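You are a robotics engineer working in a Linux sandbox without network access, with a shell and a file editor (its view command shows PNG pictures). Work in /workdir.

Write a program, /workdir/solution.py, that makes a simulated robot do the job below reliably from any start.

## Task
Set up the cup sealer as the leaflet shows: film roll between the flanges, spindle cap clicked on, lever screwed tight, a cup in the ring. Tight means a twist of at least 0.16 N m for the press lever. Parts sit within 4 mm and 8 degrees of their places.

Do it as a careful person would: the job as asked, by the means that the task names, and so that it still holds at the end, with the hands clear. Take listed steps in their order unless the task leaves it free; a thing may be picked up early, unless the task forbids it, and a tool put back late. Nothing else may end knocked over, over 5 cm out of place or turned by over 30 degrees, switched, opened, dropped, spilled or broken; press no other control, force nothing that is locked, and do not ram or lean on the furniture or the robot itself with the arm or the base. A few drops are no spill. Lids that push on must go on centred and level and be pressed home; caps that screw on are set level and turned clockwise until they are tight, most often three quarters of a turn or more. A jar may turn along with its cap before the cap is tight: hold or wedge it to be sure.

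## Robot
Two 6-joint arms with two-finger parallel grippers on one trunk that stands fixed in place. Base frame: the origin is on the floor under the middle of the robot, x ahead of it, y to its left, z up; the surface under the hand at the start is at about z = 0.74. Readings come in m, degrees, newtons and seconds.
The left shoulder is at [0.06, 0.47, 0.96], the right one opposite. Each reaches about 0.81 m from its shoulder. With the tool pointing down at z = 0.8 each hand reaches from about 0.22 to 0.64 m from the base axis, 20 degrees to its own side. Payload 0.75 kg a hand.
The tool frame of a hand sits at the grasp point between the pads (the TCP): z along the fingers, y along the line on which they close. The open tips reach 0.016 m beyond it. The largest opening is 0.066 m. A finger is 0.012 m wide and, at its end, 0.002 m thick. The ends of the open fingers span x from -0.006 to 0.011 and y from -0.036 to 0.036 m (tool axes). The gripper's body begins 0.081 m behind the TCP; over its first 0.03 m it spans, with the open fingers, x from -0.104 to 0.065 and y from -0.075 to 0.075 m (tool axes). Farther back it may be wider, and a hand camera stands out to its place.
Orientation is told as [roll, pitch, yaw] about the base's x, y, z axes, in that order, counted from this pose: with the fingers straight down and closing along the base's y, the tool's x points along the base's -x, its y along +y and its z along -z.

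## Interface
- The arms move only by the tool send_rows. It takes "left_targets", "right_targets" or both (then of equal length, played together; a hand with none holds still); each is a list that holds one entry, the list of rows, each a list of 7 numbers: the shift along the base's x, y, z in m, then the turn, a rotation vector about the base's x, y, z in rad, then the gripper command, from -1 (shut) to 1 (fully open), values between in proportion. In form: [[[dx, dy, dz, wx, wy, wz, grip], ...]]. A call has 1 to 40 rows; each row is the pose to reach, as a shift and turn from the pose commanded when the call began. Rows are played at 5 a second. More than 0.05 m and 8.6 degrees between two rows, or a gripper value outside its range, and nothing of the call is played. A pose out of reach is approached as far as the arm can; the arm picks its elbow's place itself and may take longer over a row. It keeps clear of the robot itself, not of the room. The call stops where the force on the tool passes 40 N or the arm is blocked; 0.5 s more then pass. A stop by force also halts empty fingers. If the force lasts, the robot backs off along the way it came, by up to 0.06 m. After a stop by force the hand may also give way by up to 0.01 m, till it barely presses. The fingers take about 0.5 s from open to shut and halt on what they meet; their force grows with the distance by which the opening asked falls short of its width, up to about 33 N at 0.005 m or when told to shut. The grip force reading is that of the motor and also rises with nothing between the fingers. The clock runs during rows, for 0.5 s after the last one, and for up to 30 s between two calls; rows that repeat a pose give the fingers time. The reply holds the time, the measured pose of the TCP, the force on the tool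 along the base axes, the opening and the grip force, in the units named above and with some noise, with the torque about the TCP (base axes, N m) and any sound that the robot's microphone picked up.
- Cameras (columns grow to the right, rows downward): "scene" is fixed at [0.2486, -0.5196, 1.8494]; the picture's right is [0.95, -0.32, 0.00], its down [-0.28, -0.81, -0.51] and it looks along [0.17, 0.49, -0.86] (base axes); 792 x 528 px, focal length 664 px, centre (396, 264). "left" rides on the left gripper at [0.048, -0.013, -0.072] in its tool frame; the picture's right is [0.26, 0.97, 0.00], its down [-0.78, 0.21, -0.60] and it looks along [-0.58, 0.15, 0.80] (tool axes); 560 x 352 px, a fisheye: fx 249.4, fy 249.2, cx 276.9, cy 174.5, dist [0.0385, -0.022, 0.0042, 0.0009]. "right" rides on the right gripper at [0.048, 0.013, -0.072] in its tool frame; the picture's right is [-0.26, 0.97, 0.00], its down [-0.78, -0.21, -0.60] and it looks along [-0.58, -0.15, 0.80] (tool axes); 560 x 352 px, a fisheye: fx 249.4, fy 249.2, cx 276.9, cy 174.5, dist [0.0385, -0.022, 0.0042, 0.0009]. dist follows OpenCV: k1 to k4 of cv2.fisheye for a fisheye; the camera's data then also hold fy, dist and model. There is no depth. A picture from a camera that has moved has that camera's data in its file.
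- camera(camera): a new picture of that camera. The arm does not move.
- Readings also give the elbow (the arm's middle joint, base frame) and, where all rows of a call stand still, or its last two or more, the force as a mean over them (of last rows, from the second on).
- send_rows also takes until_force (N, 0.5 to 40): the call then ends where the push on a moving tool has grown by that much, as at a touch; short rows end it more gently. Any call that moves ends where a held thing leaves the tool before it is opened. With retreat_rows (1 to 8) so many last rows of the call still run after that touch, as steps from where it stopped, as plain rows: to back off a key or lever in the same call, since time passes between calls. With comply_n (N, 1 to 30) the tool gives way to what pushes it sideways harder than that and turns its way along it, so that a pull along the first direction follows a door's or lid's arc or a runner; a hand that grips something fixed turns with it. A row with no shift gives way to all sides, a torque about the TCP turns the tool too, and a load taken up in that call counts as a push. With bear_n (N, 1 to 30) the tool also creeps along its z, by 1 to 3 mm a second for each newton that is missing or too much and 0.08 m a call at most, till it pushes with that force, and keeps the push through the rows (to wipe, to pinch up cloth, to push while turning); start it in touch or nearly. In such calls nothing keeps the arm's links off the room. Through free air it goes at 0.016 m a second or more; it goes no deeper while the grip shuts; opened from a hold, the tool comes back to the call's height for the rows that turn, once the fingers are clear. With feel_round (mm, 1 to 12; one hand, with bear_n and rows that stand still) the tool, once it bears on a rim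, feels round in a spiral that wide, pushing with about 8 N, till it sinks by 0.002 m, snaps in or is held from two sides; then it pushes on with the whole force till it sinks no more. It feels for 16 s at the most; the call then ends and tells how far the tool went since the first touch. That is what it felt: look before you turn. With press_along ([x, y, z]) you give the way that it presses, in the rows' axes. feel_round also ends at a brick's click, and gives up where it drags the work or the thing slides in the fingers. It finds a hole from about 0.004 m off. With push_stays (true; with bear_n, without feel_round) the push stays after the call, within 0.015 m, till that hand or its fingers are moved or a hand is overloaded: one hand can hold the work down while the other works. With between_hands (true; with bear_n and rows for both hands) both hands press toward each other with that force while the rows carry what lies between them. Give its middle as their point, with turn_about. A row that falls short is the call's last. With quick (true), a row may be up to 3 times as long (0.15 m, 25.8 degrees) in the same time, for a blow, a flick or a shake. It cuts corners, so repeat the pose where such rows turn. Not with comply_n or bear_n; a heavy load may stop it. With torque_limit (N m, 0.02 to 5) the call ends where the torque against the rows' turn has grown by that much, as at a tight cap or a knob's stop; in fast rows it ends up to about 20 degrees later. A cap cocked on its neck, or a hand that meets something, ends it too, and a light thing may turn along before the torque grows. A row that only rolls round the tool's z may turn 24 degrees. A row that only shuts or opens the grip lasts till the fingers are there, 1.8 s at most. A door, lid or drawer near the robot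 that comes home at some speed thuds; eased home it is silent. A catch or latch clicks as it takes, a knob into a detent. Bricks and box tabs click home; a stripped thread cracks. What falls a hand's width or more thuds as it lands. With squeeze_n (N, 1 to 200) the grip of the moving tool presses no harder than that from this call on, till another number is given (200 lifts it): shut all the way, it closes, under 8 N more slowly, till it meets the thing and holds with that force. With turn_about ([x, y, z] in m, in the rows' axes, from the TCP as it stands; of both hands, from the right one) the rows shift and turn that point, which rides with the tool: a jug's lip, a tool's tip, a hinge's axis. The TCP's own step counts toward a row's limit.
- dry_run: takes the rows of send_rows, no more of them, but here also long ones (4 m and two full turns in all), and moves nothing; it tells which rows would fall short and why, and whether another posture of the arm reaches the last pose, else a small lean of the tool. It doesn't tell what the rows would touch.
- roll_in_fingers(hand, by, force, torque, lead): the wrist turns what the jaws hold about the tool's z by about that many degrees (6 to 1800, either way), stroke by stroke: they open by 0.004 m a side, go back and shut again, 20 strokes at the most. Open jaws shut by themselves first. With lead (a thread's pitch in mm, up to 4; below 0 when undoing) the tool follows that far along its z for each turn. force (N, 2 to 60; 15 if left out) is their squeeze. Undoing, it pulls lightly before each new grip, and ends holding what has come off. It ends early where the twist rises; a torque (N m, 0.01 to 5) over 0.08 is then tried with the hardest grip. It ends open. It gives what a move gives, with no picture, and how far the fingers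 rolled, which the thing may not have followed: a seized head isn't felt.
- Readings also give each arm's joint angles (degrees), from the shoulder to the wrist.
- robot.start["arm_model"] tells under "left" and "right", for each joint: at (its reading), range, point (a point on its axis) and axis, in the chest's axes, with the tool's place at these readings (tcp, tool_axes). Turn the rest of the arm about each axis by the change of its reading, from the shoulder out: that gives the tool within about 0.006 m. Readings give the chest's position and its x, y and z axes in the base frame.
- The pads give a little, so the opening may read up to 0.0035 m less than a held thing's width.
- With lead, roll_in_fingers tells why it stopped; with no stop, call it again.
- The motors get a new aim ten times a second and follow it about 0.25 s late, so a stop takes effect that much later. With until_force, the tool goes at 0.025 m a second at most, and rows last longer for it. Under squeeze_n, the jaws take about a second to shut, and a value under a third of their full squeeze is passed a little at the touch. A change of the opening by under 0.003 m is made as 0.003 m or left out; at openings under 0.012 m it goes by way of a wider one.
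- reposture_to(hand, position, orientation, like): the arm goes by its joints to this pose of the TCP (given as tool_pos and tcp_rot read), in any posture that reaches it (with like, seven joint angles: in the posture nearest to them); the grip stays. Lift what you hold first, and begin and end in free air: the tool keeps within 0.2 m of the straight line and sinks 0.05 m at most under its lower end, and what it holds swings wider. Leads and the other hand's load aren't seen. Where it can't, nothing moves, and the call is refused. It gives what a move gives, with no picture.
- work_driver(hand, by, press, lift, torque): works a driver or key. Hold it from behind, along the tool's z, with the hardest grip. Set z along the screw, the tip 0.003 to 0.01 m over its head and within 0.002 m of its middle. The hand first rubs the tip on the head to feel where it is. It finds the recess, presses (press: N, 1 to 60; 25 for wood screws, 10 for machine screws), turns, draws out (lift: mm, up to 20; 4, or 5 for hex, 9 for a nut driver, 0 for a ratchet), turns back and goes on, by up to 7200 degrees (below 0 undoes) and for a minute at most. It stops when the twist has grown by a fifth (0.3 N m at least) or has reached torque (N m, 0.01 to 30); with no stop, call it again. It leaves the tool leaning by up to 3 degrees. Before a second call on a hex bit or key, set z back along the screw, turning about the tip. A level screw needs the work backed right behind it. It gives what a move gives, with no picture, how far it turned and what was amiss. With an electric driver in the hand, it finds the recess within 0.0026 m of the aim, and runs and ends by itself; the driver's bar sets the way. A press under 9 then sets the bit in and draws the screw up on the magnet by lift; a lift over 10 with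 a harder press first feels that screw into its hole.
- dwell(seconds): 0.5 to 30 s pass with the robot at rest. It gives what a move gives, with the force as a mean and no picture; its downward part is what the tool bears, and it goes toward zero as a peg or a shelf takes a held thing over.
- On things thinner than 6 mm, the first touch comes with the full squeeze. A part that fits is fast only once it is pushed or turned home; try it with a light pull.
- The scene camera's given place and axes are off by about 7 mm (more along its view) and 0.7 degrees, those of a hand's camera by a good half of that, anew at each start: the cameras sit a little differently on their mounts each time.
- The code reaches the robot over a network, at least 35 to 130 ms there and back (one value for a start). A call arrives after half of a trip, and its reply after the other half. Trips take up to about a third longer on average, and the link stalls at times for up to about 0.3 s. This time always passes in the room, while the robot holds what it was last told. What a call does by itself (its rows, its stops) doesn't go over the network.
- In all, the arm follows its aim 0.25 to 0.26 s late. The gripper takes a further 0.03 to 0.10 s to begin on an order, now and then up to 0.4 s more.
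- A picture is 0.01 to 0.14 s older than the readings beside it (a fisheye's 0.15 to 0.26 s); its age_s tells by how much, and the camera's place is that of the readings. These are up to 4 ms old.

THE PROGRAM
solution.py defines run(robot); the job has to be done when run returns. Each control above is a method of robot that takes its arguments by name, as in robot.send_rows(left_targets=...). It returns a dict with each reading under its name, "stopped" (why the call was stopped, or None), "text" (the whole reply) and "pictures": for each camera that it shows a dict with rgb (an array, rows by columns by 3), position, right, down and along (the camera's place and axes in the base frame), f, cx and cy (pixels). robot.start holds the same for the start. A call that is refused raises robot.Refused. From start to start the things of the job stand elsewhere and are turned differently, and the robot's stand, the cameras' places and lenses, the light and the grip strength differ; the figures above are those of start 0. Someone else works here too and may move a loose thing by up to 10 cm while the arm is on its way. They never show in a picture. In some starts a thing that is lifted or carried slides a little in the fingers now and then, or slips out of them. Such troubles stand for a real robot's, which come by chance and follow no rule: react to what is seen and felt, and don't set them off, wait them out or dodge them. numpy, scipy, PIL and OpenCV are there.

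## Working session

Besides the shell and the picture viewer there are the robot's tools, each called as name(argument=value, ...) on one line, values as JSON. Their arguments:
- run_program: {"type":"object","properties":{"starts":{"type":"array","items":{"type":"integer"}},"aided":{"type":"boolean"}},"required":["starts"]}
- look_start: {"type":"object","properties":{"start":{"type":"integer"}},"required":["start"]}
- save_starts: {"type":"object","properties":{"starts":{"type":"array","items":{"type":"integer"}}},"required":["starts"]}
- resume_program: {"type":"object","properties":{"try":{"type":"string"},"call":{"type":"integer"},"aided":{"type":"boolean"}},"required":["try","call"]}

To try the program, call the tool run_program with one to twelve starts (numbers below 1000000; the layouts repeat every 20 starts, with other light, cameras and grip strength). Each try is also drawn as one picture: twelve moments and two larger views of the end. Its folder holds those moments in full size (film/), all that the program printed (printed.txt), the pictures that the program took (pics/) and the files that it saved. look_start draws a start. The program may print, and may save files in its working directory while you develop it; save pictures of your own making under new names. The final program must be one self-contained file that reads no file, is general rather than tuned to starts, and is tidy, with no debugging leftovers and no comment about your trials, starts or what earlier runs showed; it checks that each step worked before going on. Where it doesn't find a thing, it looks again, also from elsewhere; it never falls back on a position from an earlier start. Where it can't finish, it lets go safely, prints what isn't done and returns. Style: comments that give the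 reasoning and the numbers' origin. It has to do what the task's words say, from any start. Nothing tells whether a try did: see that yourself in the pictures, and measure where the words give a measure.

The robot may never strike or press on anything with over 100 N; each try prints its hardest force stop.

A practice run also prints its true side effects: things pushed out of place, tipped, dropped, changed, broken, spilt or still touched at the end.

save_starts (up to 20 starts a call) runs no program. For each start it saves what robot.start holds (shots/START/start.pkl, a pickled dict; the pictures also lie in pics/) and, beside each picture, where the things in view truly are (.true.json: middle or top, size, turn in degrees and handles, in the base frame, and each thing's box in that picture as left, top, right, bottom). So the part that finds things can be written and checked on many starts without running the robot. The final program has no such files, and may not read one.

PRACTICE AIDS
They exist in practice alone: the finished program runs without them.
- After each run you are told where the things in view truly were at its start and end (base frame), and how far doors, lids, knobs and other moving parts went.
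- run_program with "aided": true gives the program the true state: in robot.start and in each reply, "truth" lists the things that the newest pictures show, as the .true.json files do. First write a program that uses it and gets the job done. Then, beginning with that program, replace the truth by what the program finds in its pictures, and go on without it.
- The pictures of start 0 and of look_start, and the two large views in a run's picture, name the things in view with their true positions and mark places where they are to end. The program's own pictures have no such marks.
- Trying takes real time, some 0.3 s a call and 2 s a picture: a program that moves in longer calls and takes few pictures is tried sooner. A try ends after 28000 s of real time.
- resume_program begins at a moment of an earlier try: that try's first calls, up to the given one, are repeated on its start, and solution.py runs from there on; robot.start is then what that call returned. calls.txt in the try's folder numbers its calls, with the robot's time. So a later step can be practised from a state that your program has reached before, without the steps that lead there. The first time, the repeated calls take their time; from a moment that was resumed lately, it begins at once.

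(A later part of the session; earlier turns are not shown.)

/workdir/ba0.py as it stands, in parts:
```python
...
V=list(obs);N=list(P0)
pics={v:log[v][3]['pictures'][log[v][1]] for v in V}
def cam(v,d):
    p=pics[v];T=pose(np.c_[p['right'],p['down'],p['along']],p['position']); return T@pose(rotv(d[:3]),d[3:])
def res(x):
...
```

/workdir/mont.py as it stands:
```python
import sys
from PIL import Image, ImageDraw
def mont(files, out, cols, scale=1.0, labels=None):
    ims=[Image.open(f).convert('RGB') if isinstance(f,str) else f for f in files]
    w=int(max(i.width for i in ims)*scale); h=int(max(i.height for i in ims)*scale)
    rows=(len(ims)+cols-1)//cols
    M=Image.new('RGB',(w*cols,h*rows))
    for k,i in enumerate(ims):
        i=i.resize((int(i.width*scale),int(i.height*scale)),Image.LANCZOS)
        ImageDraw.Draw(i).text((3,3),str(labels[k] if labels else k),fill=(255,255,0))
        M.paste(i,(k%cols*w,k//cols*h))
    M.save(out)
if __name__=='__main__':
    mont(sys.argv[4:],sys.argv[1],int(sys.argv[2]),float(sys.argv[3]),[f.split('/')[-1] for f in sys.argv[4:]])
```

View /workdir/tmp/a.png

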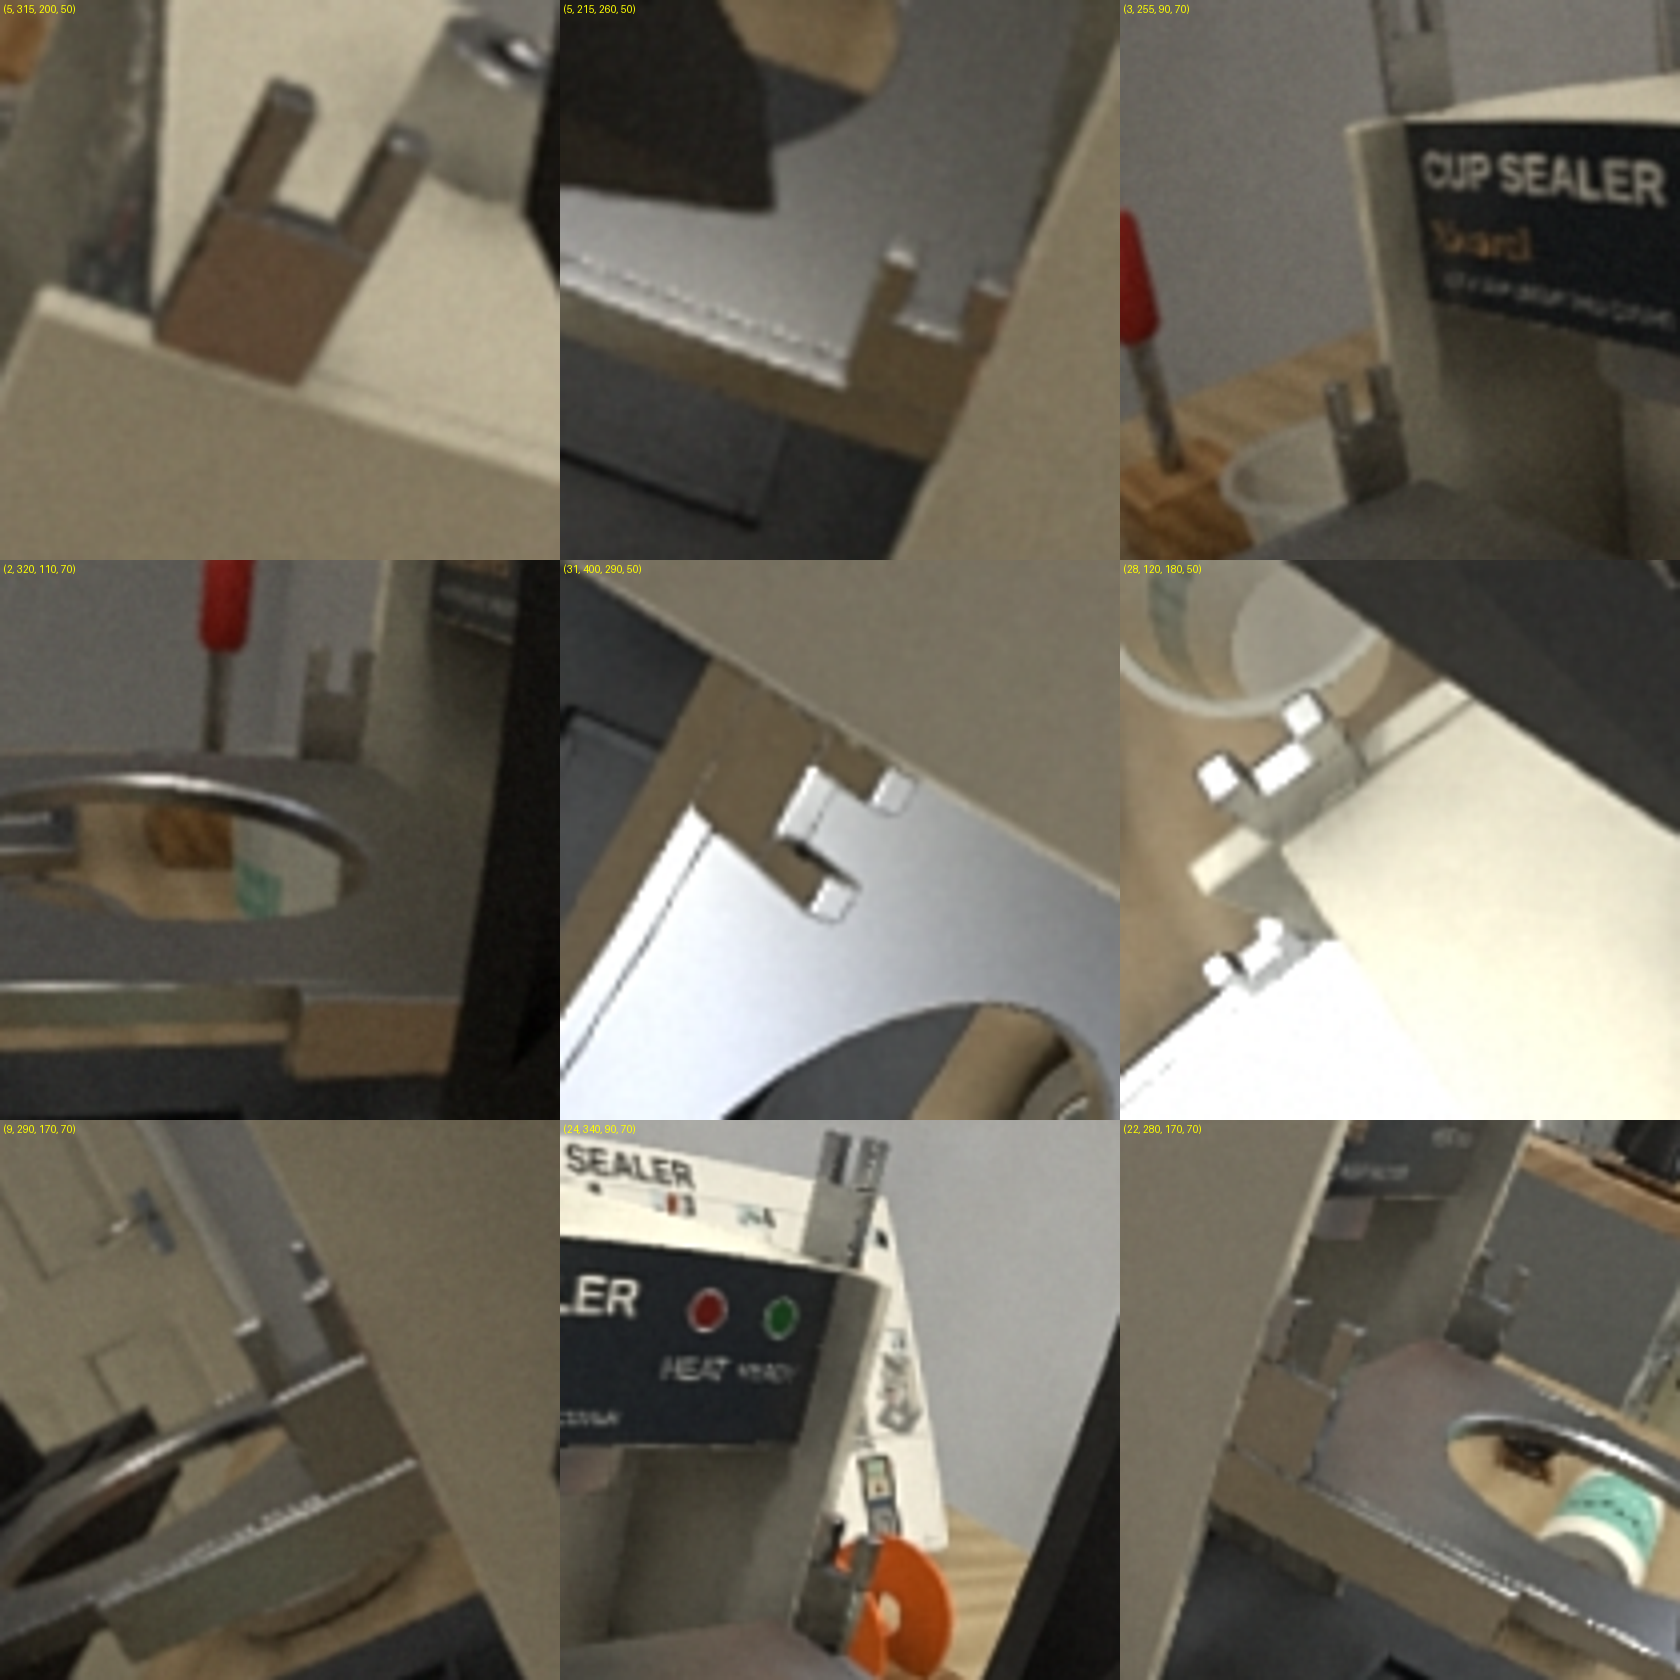

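```bash
cd /workdir; cat > src/a_geom.py <<'E'
# ---------------------------------------------------------------- geometry

EX, EY, EZ = np.eye(3)
DOWN = np.diag([-1.0, 1.0, -1.0])  # tool axes at roll = pitch = yaw = 0
MM = 0.001
DEG = math.pi / 180


def unit(v):
    v = np.asarray(v, float)
    return v / max(np.linalg.norm(v), 1e-12)


def norm(v):
    return float(np.linalg.norm(v))


def wrap(angle):
    return (angle + math.pi) % (2 * math.pi) - math.pi


def rot(vector):
    return cv2.Rodrigues(np.asarray(vector, float))[0]


def rot_vector(R):
    return Rotation.from_matrix(R).as_rotvec()


def rot_x(a):
    c, s = math.cos(a), math.sin(a)
    return np.array([[1, 0, 0], [0, c, -s], [0, s, c]])


def rot_y(a):
    c, s = math.cos(a), math.sin(a)
    return np.array([[c, 0, s], [0, 1, 0], [-s, 0, c]])


def rot_z(a):
    c, s = math.cos(a), math.sin(a)
    return np.array([[c, -s, 0], [s, c, 0], [0, 0, 1]])


def pose(R=None, p=(0, 0, 0)):
    T = np.eye(4)
    if R is not None:
        T[:3, :3] = R
    T[:3, 3] = p
    return T


def shift(p):
    return pose(None, p)


def twist(d):
    """The small motion with rotation vector d[:3] and shift d[3:]."""
    return pose(rot(d[:3]), d[3:6])


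def untwist(T):
    return np.r_[rot_vector(T[:3, :3]), T[:3, 3]]


def inv(T):
    return pose(T[:3, :3].T, -T[:3, :3].T @ T[:3, 3])


def apply(T, points):
    return np.asarray(points, float) @ T[:3, :3].T + T[:3, 3]


def frame(z, y, p=(0, 0, 0)):
    """The pose at p with this z axis and a y axis as near to y as can be."""
    z = unit(z)
    y = unit(y - z * np.dot(z, y))
    return pose(np.c_[np.cross(y, z), y, z], p)


def turned(T, vector, centre):
    """T turned by a rotation vector about a point."""
    R = rot(vector)
    return pose(R, centre - R @ centre) @ T


def swing(a, b):
    """The shortest rotation vector that takes direction a to direction b."""
    c = np.cross(a, b)
    return unit(c) * math.atan2(norm(c), np.dot(a, b))


def between(A, B, share):
    w = rot_vector(B[:3, :3] @ A[:3, :3].T)
    return pose(rot(w * share) @ A[:3, :3], A[:3, 3] + (B[:3, 3] - A[:3, 3]) * share)


def apart(A, B):
    """Distance and angle between two poses."""
    cos = (np.sum(A[:3, :3] * B[:3, :3]) - 1) / 2
    return norm(A[:3, 3] - B[:3, 3]), math.acos(min(1.0, max(-1.0, cos)))


E
cat > src/b_shape.py <<'E'
# ---------------------------------------------------------------- edge models

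class Shape:
    """A rigid thing as its edges and as the solids that hide them. Built in mm, kept in m."""

    def __init__(self, spacing=3.0):
        self.spacing = spacing
        self.tags = []
        self.points, self.tangents = np.zeros((0, 3)), np.zeros((0, 3))
        self.lengths, self.owners = np.zeros(0), np.zeros(0, int)
        self.cones, self.solids = [], []

    def _tag(self, tag):
        if tag not in self.tags:
            self.tags.append(tag)
        return self.tags.index(tag)

    def _count(self, length):
        return max(2, int(round(length / self.spacing)))

    def _add(self, points, tangents, length, tag):
        n = len(points)
        self.points = np.r_[self.points, points * MM]
        self.tangents = np.r_[self.tangents, tangents]
        self.lengths = np.r_[self.lengths, np.full(n, length * MM / n)]
        self.owners = np.r_[self.owners, np.full(n, self._tag(tag))]

    def line(self, *corners, tag=""):
        for a, b in zip(np.array(corners[:-1], float), np.array(corners[1:], float)):
            n = self._count(norm(b - a))
            along = (np.arange(n)[:, None] + 0.5) / n
            self._add(a + (b - a) * along, np.tile(unit(b - a), (n, 1)), norm(b - a), tag)
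        return self

    def circle(self, centre, radius, axis=2, tag=""):
        n = max(8, self._count(2 * math.pi * radius))
        a = np.arange(n)[:, None] * 2 * math.pi / n
        u, v = np.eye(3)[(axis + 1) % 3], np.eye(3)[(axis + 2) % 3]
        self._add(np.array(centre) + radius * (np.cos(a) * u + np.sin(a) * v),
                  np.cos(a) * v - np.sin(a) * u, 2 * math.pi * radius, tag)
        return self

    def box(self, xs, ys, zs, tag="", edges=True, bore=None):
        """A box; bore = (x, y, radius) is a hole through it along z."""
        if edges:
            for z in zs:
                self.line(*[(xs[i], ys[j], z) for i, j in ((0, 0), (0, 1), (1, 1), (1, 0), (0, 0))], tag=tag)
            for x in xs:
                for y in ys:
                    self.line((x, y, zs[0]), (x, y, zs[1]), tag=tag)
        ends = np.sort(np.array([xs, ys, zs], float), axis=1) * MM
        self.solids.append((ends[:, 0], ends[:, 1], 2, None, None if bore is None else np.array(bore) * MM))
        return self

    def tube(self, ends, radius, bore=0.0, at=(0, 0), axis=2, tag="", rims=(0, 1), solid=True):
        """A cylinder, or with two radii a cone, along an axis; at gives the other two coordinates."""
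        radii = np.broadcast_to(np.array(radius, float), 2)
        centres = np.array([np.insert(np.array(at, float), axis, e) for e in ends])
        for i in rims:
            self.circle(centres[i], radii[i], axis, tag)
            if bore:
                self.circle(centres[i], bore, axis, tag)
        self.cones.append((centres * MM, radii * MM, self._count(abs(ends[1] - ends[0])), self._tag(tag)))
        if solid:
            reach = (1 - np.eye(3)[axis]) * radii.max()
            self.solids.append(((centres.min(0) - reach) * MM, (centres.max(0) + reach) * MM, axis,
                                np.r_[at, radii.min()] * MM, np.r_[at, bore] * MM if bore else None))
        return self

    def edges(self, eye):
        """Edge points, tangents, lengths and tags, with the outlines of round parts as seen from eye."""
        parts = [(self.points, self.tangents, self.lengths, self.owners)]
        for centres, radii, n, tag in self.cones:
            length = norm(centres[1] - centres[0])
            axis = (centres[1] - centres[0]) / length
            height = (eye - centres[0]) @ axis
            out = eye - centres[0] - height * axis
            cos = (radii[0] + (radii[1] - radii[0]) * height / length) / max(norm(out), 1e-9)
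            if abs(cos) < 0.97:
                out = unit(out)
                along = (np.arange(n)[:, None] + 0.5) / n
                for side in (-1, 1):
                    radial = cos * out + side * math.sqrt(1 - cos * cos) * np.cross(axis, out)
                    a, b = centres + radii[:, None] * radial
                    parts.append((a + (b - a) * along, np.tile(unit(b - a), (n, 1)),
                                  np.full(n, length / n), np.full(n, tag)))
        return [np.concatenate(c) for c in zip(*parts)]

    def hides(self, eye, points, margin=-0.4 * MM):
        """Which points have a solid between them and the eye. The solids grow by margin."""
        d = points - eye
        d[np.abs(d) < 1e-9] = 1e-9
        hidden = np.zeros(len(points), bool)
        for low, high, axis, outer, bore in self.solids:
            a, b = (low - margin - eye) / d, (high + margin - eye) / d
            enter = np.maximum(np.minimum(a, b).max(1), 0)
            leave = np.minimum(np.maximum(a, b).min(1), 1)
            k = np.flatnonzero((enter < leave) & ~hidden)
            if not len(k):
                continue
            enter, leave = enter[k], leave[k]
            plane = [i for i in range(3) if i != axis]
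            if outer is not None:
                a, b = _through_circle(eye[plane] - outer[:2], d[k][:, plane], outer[2] + margin)
                enter, leave = np.maximum(enter, a), np.minimum(leave, b)
            hit = enter < leave
            if bore is not None:
                a, b = _through_circle(eye[plane] - bore[:2], d[k][:, plane], bore[2] - margin)
                hit &= (enter < a) | (leave > b)
            hidden[k] = hit
        return hidden


def _through_circle(origin, d, radius):
    """Where rays enter and leave a circle about zero; an empty span for those that miss it."""
    a, b = (d * d).sum(1), d @ origin
    disc = b * b - a * (origin @ origin - radius * radius)
    root = np.sqrt(np.maximum(disc, 0))
    return np.where(disc > 0, (-b - root) / a, 9.0), np.where(disc > 0, (-b + root) / a, -9.0)


E
cat > src/c_view.py <<'E'
# ---------------------------------------------------------------- pictures and edge fitting

class View:
    """One picture with its lens. Poses handed to it lead from a thing's frame to the camera's."""

    def __init__(self, picture):
        self.rgb = np.asarray(picture["rgb"])[:, :, :3]
        self.height, self.width = self.rgb.shape[:2]
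        self.focal = np.array([picture["f"], picture.get("fy", picture["f"])], float)
        self.centre = np.array([picture["cx"], picture["cy"]], float)
        self.dist = np.array(picture["dist"], float) if picture.get("model") == "fisheye" else None
        self.given = frame(picture["along"], np.array(picture["down"], float), picture["position"])
        self.pose = self.given
        self.blockers = []  # (shape, its pose in the camera's frame) of things that are in the way
        self.usable = np.zeros((self.height, self.width), bool)
        self.usable[3:-3, 3:-3] = True
        if self.dist is not None:
            rows, columns = np.indices(self.usable.shape)
            # The fisheye's image circle ends about 280 px from its centre.
            self.usable &= np.hypot(columns - self.centre[0], rows - self.centre[1]) < 272
        self._gradients = self._maps = None

    def project(self, points):
        if self.dist is None:
            return self.centre + self.focal * points[..., :2] / np.maximum(points[..., 2:], 1e-3)
        r = np.maximum(np.hypot(points[..., 0], points[..., 1]), 1e-9)
        return self.centre + self.focal * points[..., :2] * (self._bend(np.arctan2(r, points[..., 2])) / r)[..., None]

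    def _bend(self, angle):
        k, a = self.dist, angle * angle
        return angle * (1 + a * (k[0] + a * (k[1] + a * (k[2] + a * k[3]))))

    def rays(self, pixels):
        d = (np.asarray(pixels, float) - self.centre) / self.focal
        r = np.maximum(np.linalg.norm(d, axis=-1, keepdims=True), 1e-9)
        if self.dist is None:
            angle = np.arctan(r)
        else:
            angle = r.copy()
            for _ in range(5):
                angle += r - self._bend(angle)
        return np.concatenate([d / r * np.sin(angle), np.cos(angle)], axis=-1)

    def lookup(self, image, pixels):
        """Nearest pixel values; outside the picture those of its border."""
        u = np.clip(np.rint(pixels[..., 0]), 0, self.width - 1).astype(int)
        v = np.clip(np.rint(pixels[..., 1]), 0, self.height - 1).astype(int)
        return image[v, u]

    @property
    def gradients(self):
        """x and y gradients of brightness and two colour differences, and the local brightness."""
        if self._gradients is None:
            r, g, b = cv2.split(self.rgb.astype(np.float32))
            light = cv2.GaussianBlur(0.3 * r + 0.5 * g + 0.2 * b, (0, 0), 0.6)
            colour = cv2.GaussianBlur(cv2.merge([r - g, 0.5 * (r + g) - b]), (0, 0), 0.9)
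            planes = np.dstack([light, colour])
            self._gradients = (cv2.Scharr(planes, cv2.CV_32F, 1, 0) / 32, cv2.Scharr(planes, cv2.CV_32F, 0, 1) / 32,
                               cv2.GaussianBlur(light, (0, 0), 1.5))
        return self._gradients

    def edge_maps(self, blur):
        """For each of 8 edge directions, how near every pixel is to such an edge (0 to 1)."""
        if self._maps is None:
            gx, gy, light = self.gradients
            self._maps = {0: []}
            for a in np.arange(8) * math.pi / 8:
                c, s = math.cos(a), math.sin(a)
                across = np.linalg.norm(c * gx + s * gy, axis=2)
                along = np.linalg.norm(c * gy - s * gx, axis=2)
                self._maps[0].append(edge_strength(across - 1.5 * along, light).astype(np.float32) * self.usable)
        if blur not in self._maps:
            disc = cv2.getStructuringElement(cv2.MORPH_ELLIPSE, (2 * blur + 1, 2 * blur + 1))
            spread = [cv2.dilate(cv2.GaussianBlur(m, (0, 0), 0.8), disc) for m in self._maps[0]]
            self._maps[blur] = np.array([cv2.GaussianBlur(m, (0, 0), 0.6 * blur) for m in spread])
        return self._maps[blur]

    def outline(self, shape, M, skip=()):
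        return Outline(self, shape, M, skip)


def edge_strength(gradient, light):
    """Gradients as 0 to 1: relative to the brightness, above the grain, and saturating so that glints don't rule."""
    g = np.maximum(gradient - 0.7, 0) / (light + 25)
    return g / (g + 0.025)


class Outline:
    """The edge points of a shape that a view should show."""

    def __init__(self, view, shape, M, skip=()):
        self.view, self.shape = view, shape
        eye = inv(M)[:3, 3]
        points, tangents, lengths, owners = shape.edges(eye)
        seen = apply(M, points)
        pixels = view.project(seen)
        k = np.flatnonzero((seen[:, 2] > 0.01) & view.lookup(view.usable, pixels)
                           & ~np.isin(owners, [i for i, tag in enumerate(shape.tags) if tag in skip]))
        k = k[~shape.hides(eye, points[k])]
        for other, N in view.blockers:
            if other is not shape:
                back = inv(N)
                k = k[~other.hides(back[:3, 3], apply(back, seen[k]), 1.5 * MM)]
        step = view.project(apply(M, points[k] + tangents[k] * MM)) - pixels[k]
        scale = np.maximum(np.linalg.norm(step, axis=1), 1e-6)
        self.index, self.points, self.pixels, self.owners = k, points[k], pixels[k], owners[k]
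        self.normals = np.c_[-step[:, 1], step[:, 0]] / scale[:, None]
        # Each point counts for the length of edge that it stands for, up to 4 px.
        self.weights = np.minimum(scale * lengths[k] / MM / 4, 1.0)

    def search(self, reach):
        """Find the candidate edges up to reach px to either side of each point."""
        gx, gy, light = self.view.gradients
        offsets = np.arange(-reach - 1, reach + 2, dtype=np.float32)
        n = self.normals[:, None, :]
        t = np.stack([n[..., 1], -n[..., 0]], axis=-1)
        line = self.pixels[:, None, :] + offsets[None, :, None] * n

        def sample(image, at):
            return cv2.remap(image, at.astype(np.float32), None, cv2.INTER_LINEAR, borderMode=cv2.BORDER_REPLICATE)

        x, y = (sum(sample(g, line + d * t) for d in (-1.5, 0, 1.5)) / 3 for g in (gx, gy))
        across = np.linalg.norm(x * n[..., :1] + y * n[..., 1:], axis=2)
        along = np.linalg.norm(x * t[..., :1] + y * t[..., 1:], axis=2)
        before, here, after = across[:, :-2], across[:, 1:-1], across[:, 2:]
        peak = (here >= before) & (here > after) & self.view.lookup(self.view.usable, line[:, 1:-1])
        self.offsets = offsets[1:-1] + np.where(peak, 0.5 * (after - before) / np.maximum(2 * here - before - after, 1e-6), 0)
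        self.strengths = peak * edge_strength(here - 1.2 * along[:, 1:-1], sample(light, line)[:, 1:-1])
        # Two model edges under 2.5 px apart melt into one in the picture, which then lies on neither.
        i, j = cKDTree(self.pixels).query_pairs(4.0, output_type="ndarray").T
        gap = np.abs(((self.pixels[i] - self.pixels[j]) * self.normals[i]).sum(1))
        melt = (gap > 0.7) & (gap < 2.5) & (np.abs((self.normals[i] * self.normals[j]).sum(1)) > 0.95)
        self.trust = np.ones(len(self.pixels))
        self.trust[np.r_[i[melt], j[melt]]] = 0.25

    def moved(self, M):
        return ((self.view.project(apply(M, self.points)) - self.pixels) * self.normals).sum(1)

    def match(self, moved, sigma):
        """Each point's distance to the edge that probably is its own, and how sure that is."""
        gaps = self.offsets - moved[:, None]
        odds = self.strengths * np.exp(-0.5 * (gaps / sigma) ** 2)
        total = odds.sum(1)
        return (odds * gaps).sum(1) / (total + 1e-9), total / (total + 0.15)


class Fit:
    """Fits parameters x to the edges in one or more views.

    Each term is (view, shape, place), where place(x) is the shape's pose in that camera's frame.
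    x is scaled so that its prior is a unit normal about zero."""

    def __init__(self, terms, x, reaches=(8, 5, 3, 2), skip=()):
        self.x = x = np.array(x, float)
        self.information = np.eye(len(x))
        for reach in reaches:
            found = []
            for view, shape, place in terms:
                M = place(x)
                outline = view.outline(shape, M, skip)
                if len(outline.points) < 4:
                    continue
                outline.search(reach + 1)
                back = inv(M)
                chain = np.array([_small_twist(back @ place(x + 1e-3 * e)) for e in np.eye(len(x))]).T / 1e-3
                slopes = np.array([outline.moved(M @ twist(1e-5 * e)) for e in np.eye(6)]).T / 1e-5
                found.append((outline, place, slopes @ chain))
            for sigma in np.maximum(np.array([0.6, 0.5, 0.4]) * reach, 0.8):
                self.information, pull = np.eye(len(x)), -x
                for outline, place, J in found:
                    gap, sure = outline.match(outline.moved(place(x)), sigma)
                    # Neighbouring points err alike, so one counts as 1.5 px although it's measured to 0.3 px.
                    w = outline.weights * outline.trust * sure / (1.5 ** 2 + 0.3 * sigma ** 2)
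                    self.information = self.information + J.T @ (J * w[:, None])
                    pull = pull + J.T @ (w * gap)
                x += np.linalg.solve(self.information, pull)
        self.found = [(o, o.match(o.moved(place(x)), 1.0)[1]) for o, place, _ in found]
        self.size = sum(o.weights.sum() for o, _ in self.found)
        self.support = sum((o.weights * sure).sum() for o, sure in self.found)
        self.share = self.support / max(self.size, 1e-9)

    def share_of(self, *tags):
        """The share of these edges that was found, and how much of them was in sight."""
        size = support = 0.0
        for o, sure in self.found:
            w = o.weights * np.isin(o.owners, [i for i, tag in enumerate(o.shape.tags) if tag in tags])
            size, support = size + w.sum(), support + (w * sure).sum()
        return support / max(size, 1e-9), size


def _small_twist(T):
    return np.array([T[2, 1], T[0, 2], T[1, 0], *T[:3, 3]])


E
cat > src/head.py <<'E'
import math

import cv2
import numpy as np
from scipy.spatial import cKDTree
from scipy.spatial.transform import Rotation

E
cat > dev.py <<'E'
# dev helpers: loads src modules into this namespace
import pickle,json,sys,os,time,glob
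for f in ['head']+sorted(os.path.basename(p)[:-3] for p in glob.glob('/workdir/src/[a-z]_*.py')):
    exec(compile(open(f'/workdir/src/{f}.py').read(),f'/workdir/src/{f}.py','exec'))
from PIL import Image, ImageDraw
from mont import mont
np.set_printoptions(precision=4,suppress=True,linewidth=170)
def overlay(view,items,scale=2,crop=None,flip=True):
    im=cv2.resize(view.rgb,None,fx=scale,fy=scale,interpolation=cv2.INTER_CUBIC).copy()
    cols=[(0,255,0),(255,0,255),(0,255,255),(255,255,0),(255,60,60),(80,120,255)]
    allp=[]
    for i,(shape,M) in enumerate(items):
        o=view.outline(shape,M); allp.append(o.pixels)
        for p in o.pixels:
            q=(p+.5)*scale-.5
            cv2.circle(im,(int(q[0]*16),int(q[1]*16)),12,cols[i%6],-1,cv2.LINE_AA,4)
    I=Image.fromarray(im)
    if crop=='auto':
        p=np.concatenate(allp)
        if len(p): c=(p.min(0)+p.max(0))/2; w=max((p.max(0)-p.min(0)).max()/2+12,30); crop=(c[0]-w,c[1]-w,c[0]+w,c[1]+w)
        else: crop=None
    if crop is not None: I=I.crop([int(c*scale) for c in crop])
    return I.rotate(180) if flip and view.dist is not None else I
E
cat > modelfit.py <<'E'
from dev import *
import scipy.sparse as sp
def finger_mask(side):
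    fn=f'/workdir/tmp/fmask_{side}.npy'
    if not os.path.exists(fn):
        A=np.array([pickle.load(open(f'/workdir/shots/{s}/start.pkl','rb'))['pictures'][side]['rgb'].max(2) for s in range(20)])
        m=(np.percentile(A,75,axis=0)<75).astype(np.uint8); m[:100]=0
        np.save(fn,m)
    return cv2.dilate(np.load(fn),np.ones((13,13),np.uint8))>0
def fit_model(build,P,views,Ms,free=None,reaches=(5,4,3,2,2),sig=5.0,prior=None,fixed_pose=False):
    """build(P)->Shape ; Ms list of object->camera (refined per view)"""
    names=free or list(P); P=dict(P); P0=dict(P); Ms=[M.copy() for M in Ms]; M0=[M.copy() for M in Ms]
    for reach in reaches:
        S=build(P); cnt=[]; 
        class Rec(Shape): pass
        Sp=[]
        for n in names:
            Q=dict(P);Q[n]+=1e-4; Sp.append(build(Q))
        npar=len(names); N=npar+6*len(views)
        data=[]
        for vi,(v,M) in enumerate(zip(views,Ms)):
            o=v.outline(S,M)
            if len(o.points)<5: continue
            o.search(reach+1); eye=inv(M)[:3,3]
            J=np.zeros((len(o.points),npar+6))
            for k,s in enumerate(Sp):
                pts=s.edges(eye)[0]
                if len(pts)!=len(S.edges(eye)[0]): continue
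                J[:,k]=((v.project(apply(M,pts[o.index]))-o.pixels)*o.normals).sum(1)/1e-4
            for k in range(6): J[:,npar+k]=o.moved(M@twist(1e-6*np.eye(6)[k]))/1e-6
            data.append((vi,o,J,np.r_[np.arange(npar),npar+6*vi+np.arange(6)]))
        x=np.zeros(N)
        pw=np.r_[[1/(prior or {}).get(n,sig)**2 for n in names],np.tile([1/.05**2]*3+[1/.01**2]*3,len(views))*(1e6 if fixed_pose else 1)]
        x0=np.r_[[P0[n]-P[n] for n in names],np.concatenate([untwist(inv(a)@b) for a,b in zip(Ms,M0)])]
        for sg in np.maximum(np.array([.6,.5,.4,.4])*reach,.8):
            H=np.diag(pw);g=pw*(x0-x)
            for vi,o,J,ix in data:
                gap,sure=o.match(J@x[ix],sg); w=o.weights*o.trust*sure/1.5**2
                H[np.ix_(ix,ix)]+=J.T@(J*w[:,None]); g[ix]+=J.T@(w*gap)
            x+=np.linalg.solve(H,g)
        for k,n in enumerate(names): P[n]+=x[k]
        for vi in range(len(views)): Ms[vi]=Ms[vi]@twist(x[npar+6*vi:][:6])
    sd=np.sqrt(np.diag(np.linalg.inv(H)))
    print(' '.join(f'{n}={P[n]:.1f}({sd[k]:.1f})' for k,n in enumerate(names)))
    print('share',[round(float((o.match(J@x[ix],1)[1]*o.weights).sum()/o.weights.sum()),2) for vi,o,J,ix in data])
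    return P,Ms
E
cat > sealer_fit.py <<'E'
from modelfit import *
log=pickle.load(open('runs/004_start0/log.pkl','rb')); ba=pickle.load(open('tmp/ba0.pkl','rb'))
P=dict(bx=173.6,by=104.4,bz=12,sx=161.5,sy=96.8,sr=4,wx0=-28.7,wx1=159.7,wy=82.6,wt=6,wz=241.8,px0=101.5,px1=155.4,py0=77,py1=83,pz=341.4,ax=126.4,az=314.3,ar=10.5,tip=-109.5,ox=41.8,oz=264.4,orr=16,oi=6,
 tx0=-179,tx1=-29.3,ty=76.8,tz=133.3,tt=8,hx=-115,hr=50,rx0=-160,rx1=-61.4,ry=53.7,rw=4,rz=17,cx=-19.9,cz=190.3,gx=-100,gz=117,fx=-8,fz=264,fh=14,fw=11,fg=5,ex=-43,ez=155,seam=65)
def build(P):
    g=type('o',(),P);S=Shape(4.0)
    S.box((-g.bx,g.bx),(-g.by,g.by),(0,g.bz),'base')
    for x in(-1,1):
        for y in(-1,1): S.circle((x*g.sx,y*g.sy,g.bz+1),g.sr,tag='screw')
    yi=g.wy-g.wt
    S.box((g.cx,g.wx1),(-g.wy,g.wy),(g.cz,g.wz),edges=False).box((g.seam,g.wx1),(-g.wy,g.wy),(g.bz,g.wz),edges=False)
    S.line((g.cx,-yi,g.cz),(g.cx,yi,g.cz),(g.cx,yi,g.wz),(g.cx,-yi,g.wz),(g.cx,-yi,g.cz),tag='panel')
    S.line((g.wx1,-g.wy,g.wz),(g.wx1,g.wy,g.wz),tag='wall')
    for s in(-1,1):
        S.box((g.wx0,g.wx1),(s*yi,s*g.wy),(g.bz,g.wz),edges=False)
        y=s*g.wy
        S.line((g.wx0,y,g.bz),(g.wx1,y,g.bz),(g.wx1,y,g.wz),(g.wx0,y,g.wz),(g.wx0,y,g.bz),tag='wall')
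        S.line((g.seam,s*yi,g.bz),(g.wx0,s*yi,g.bz),(g.wx0,s*yi,g.wz),(g.cx,s*yi,g.wz),tag='wall')
        S.box((g.gx,g.wx0),(s*yi,y),(g.gz,g.tz),'guide')
        for fx,z0,fz in((g.fx,g.wz,g.fz),(g.ex,g.tz,g.ez)):
            S.box((fx-g.fw,fx+g.fw),(s*yi,y),(z0,fz),'fork')
            for t in(-1,1): S.box((fx+t*g.fg,fx+t*g.fw),(s*yi,y),(fz,fz+g.fh),'fork')
        S.box((g.rx0,g.rx1),(s*(g.ry-g.rw/2),s*(g.ry+g.rw/2)),(g.bz,g.rz),'rail')
    S.box((g.rx1-g.rw/2,g.rx1+g.rw/2),(-g.ry,g.ry),(g.bz,g.rz),'rail')
    S.box((g.px0,g.px1),(g.py0,g.py1),(g.wz,g.pz),'plate')
    S.tube((g.tip,g.py0),g.ar,at=(g.ax,g.az),axis=1,tag='spindle')
    S.tube((g.wz,g.oz),g.orr,at=(g.ox,0),tag='boss').circle((g.ox,0,g.oz),g.oi,tag='boss')
    S.box((g.tx0,g.tx1),(-g.ty,g.ty),(g.tz-g.tt,g.tz),'tray',bore=(g.hx,0,g.hr)).circle((g.hx,0,g.tz),g.hr,tag='hole').circle((g.hx,0,g.tz-g.tt),g.hr,tag='hole')
    return S
if __name__=='__main__':
    views=[];Ms=[]
    for v in ba:
        V=View(log[v][3]['pictures'][log[v][1]]); V.usable&=~finger_mask(log[v][1]); views.append(V);Ms.append(ba[v])
    P,Ms=fit_model(build,P,views,Ms,reaches=(4,4,3,3,2,2,2),prior=dict(wy=.05))
    pickle.dump((P,dict(zip(ba,Ms))),open('tmp/sf.pkl','wb'))
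    S=build(P)
    mont([overlay(views[i],[(S,Ms[i])],2,(100,0,480,352)) for i in (2,3,5,6,13,17)],'tmp/a.png',3,0.85)
E
time python3 sealer_fit.py
```

```text
bx=171.9(0.3) by=107.7(0.1) bz=0.2(0.2) sx=158.2(0.5) sy=95.5(0.4) sr=3.6(0.3) wx0=-29.3(0.3) wx1=159.3(0.4) wy=82.7(0.0) wt=4.9(0.1) wz=226.8(0.3) px0=98.7(0.4) px1=155.4(0.5) py0=77.7(0.2) py1=82.8(0.2) pz=324.8(0.5) ax=127.0(0.4) az=296.5(0.4) ar=11.4(0.1) tip=-106.2(0.4) ox=42.3(0.3) oz=249.9(0.4) orr=13.3(0.1) oi=5.3(0.3) tx0=-175.6(0.3) tx1=-24.5(0.3) ty=77.5(0.1) tz=121.9(0.3) tt=7.0(0.1) hx=-111.4(0.3) hr=50.1(0.1) rx0=-157.6(0.6) rx1=-59.0(0.3) ry=52.7(0.1) rw=0.0(0.2) rz=6.2(0.2) cx=-14.4(0.3) cz=174.9(0.3) gx=-102.7(0.3) gz=106.8(0.3) fx=-4.6(0.3) fz=249.8(0.4) fh=14.9(0.2) fw=10.1(0.1) fg=4.7(0.1) ex=-39.6(0.3) ez=143.9(0.3) seam=65.0(5.0)
share [0.7, 0.72, 0.73, 0.71, 0.72, 0.7, 0.72, 0.7, 0.72, 0.74, 0.64, 0.69, 0.73, 0.75, 0.76, 0.7, 0.7, 0.7, 0.69]
real	0m13.520s
user	0m13.549s
sys	0m0.525s
```

View /workdir/tmp/a.png

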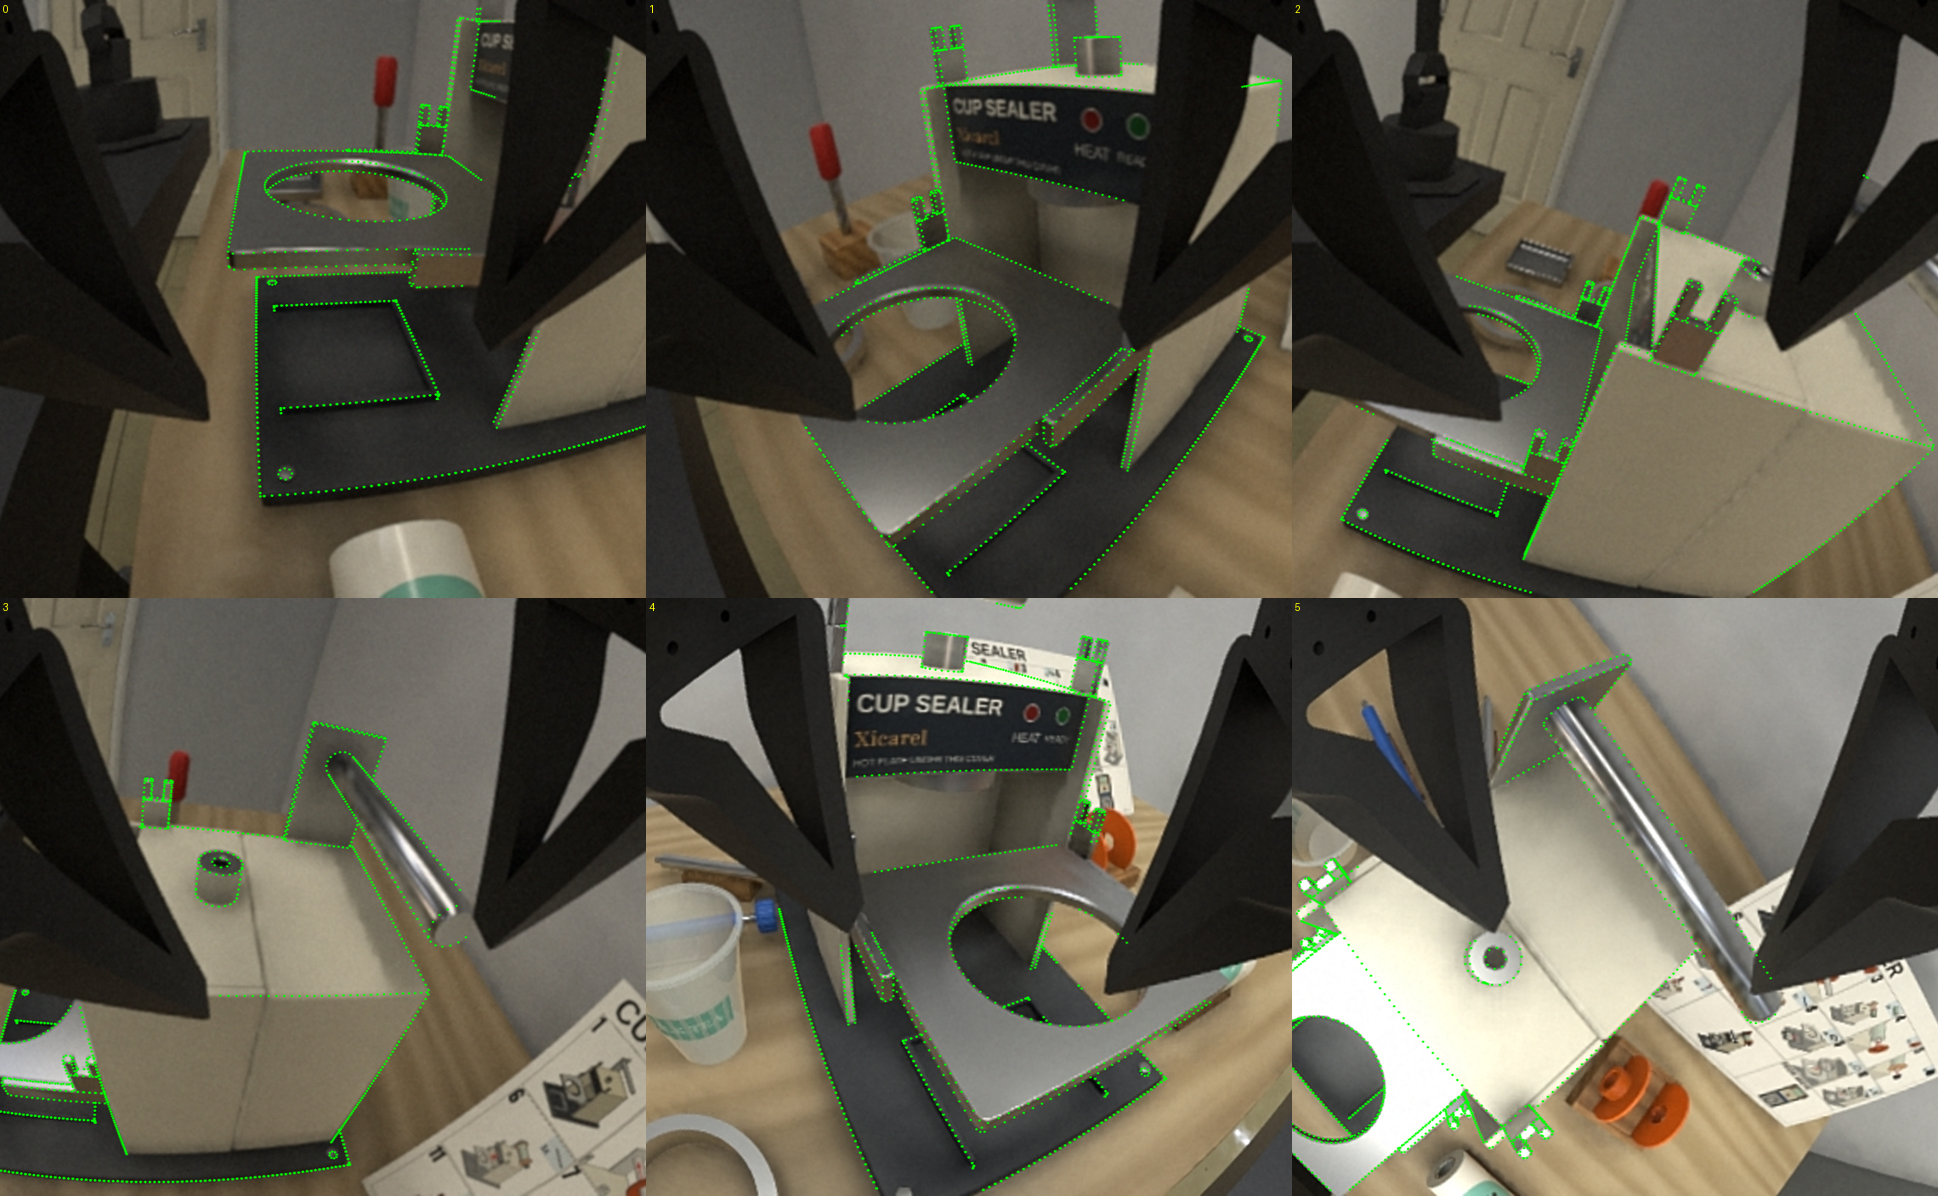

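```bash
cd /workdir; cat > t.py <<'E'
from sealer_fit import *
P,M=pickle.load(open('tmp/sf.pkl','rb'))
for k in 'bz wz pz az oz tz rz cz gz fz ez'.split(): P[k]+=12
P['rw']=4;P['rz']=18;P['bz']=12
views=[];Ms=[]
for v in ba:
    V=View(log[v][3]['pictures'][log[v][1]]); V.usable&=~finger_mask(log[v][1]); views.append(V);Ms.append(M[v]@shift([0,0,-.012]))
P,Ms=fit_model(build,P,views,Ms,reaches=(3,3,2,2,2),prior=dict(wy=.05,rw=.3))
pickle.dump((P,dict(zip(ba,Ms))),open('tmp/sf2.pkl','wb'))
S=build(P)
mont([overlay(views[i],[(S,Ms[i])],3,c) for i,c in ((2,(160,40,400,240)),(9,(150,0,390,200)),(7,(180,110,420,310)),(12,(120,60,360,260)))],'tmp/a.png',2,1)
def crop(v,cx,cy,w=70):
    im=Image.fromarray(log[v][3]['pictures'][log[v][1]]['rgb']).rotate(180)
    return im.crop((cx-w,cy-w,cx+w,cy+w)).resize((480,480),Image.BICUBIC)
L=[(11,285,165,80),(10,285,165,80),(16,290,185,65),(19,280,180,40),(18,305,180,50),(17,288,170,40),(31,300,95,90),(31,375,60,60),(29,120,280,80),(33,300,310,60),(32,260,320,70),(22,115,260,85)]
mont([crop(*a) for a in L],'tmp/b.png',4,1,L)
E
python3 t.py
```

```text
bx=170.8(0.3) by=107.5(0.1) bz=12.7(0.2) sx=157.1(0.4) sy=95.6(0.4) sr=3.7(0.3) wx0=-29.0(0.3) wx1=159.8(0.4) wy=82.7(0.0) wt=5.0(0.1) wz=237.6(0.4) px0=99.3(0.4) px1=156.2(0.5) py0=77.7(0.2) py1=82.9(0.2) pz=335.4(0.5) ax=127.4(0.4) az=307.2(0.5) ar=11.5(0.1) tip=-105.4(0.4) ox=42.7(0.4) oz=260.6(0.4) orr=13.3(0.1) oi=5.2(0.3) tx0=-175.1(0.3) tx1=-24.1(0.3) ty=77.3(0.1) tz=132.9(0.3) tt=6.9(0.1) hx=-110.8(0.3) hr=50.0(0.1) rx0=-156.6(0.6) rx1=-59.8(0.3) ry=52.7(0.2) rw=2.8(0.2) rz=17.7(0.4) cx=-14.0(0.3) cz=185.9(0.4) gx=-102.3(0.4) gz=118.1(0.3) fx=-4.3(0.3) fz=260.5(0.4) fh=14.9(0.2) fw=10.0(0.1) fg=4.7(0.1) ex=-39.3(0.3) ez=154.9(0.4) seam=65.0(5.0)
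share [0.71, 0.72, 0.73, 0.71, 0.72, 0.7, 0.72, 0.72, 0.72, 0.74, 0.65, 0.68, 0.73, 0.73, 0.75, 0.69, 0.7, 0.7, 0.71]
```

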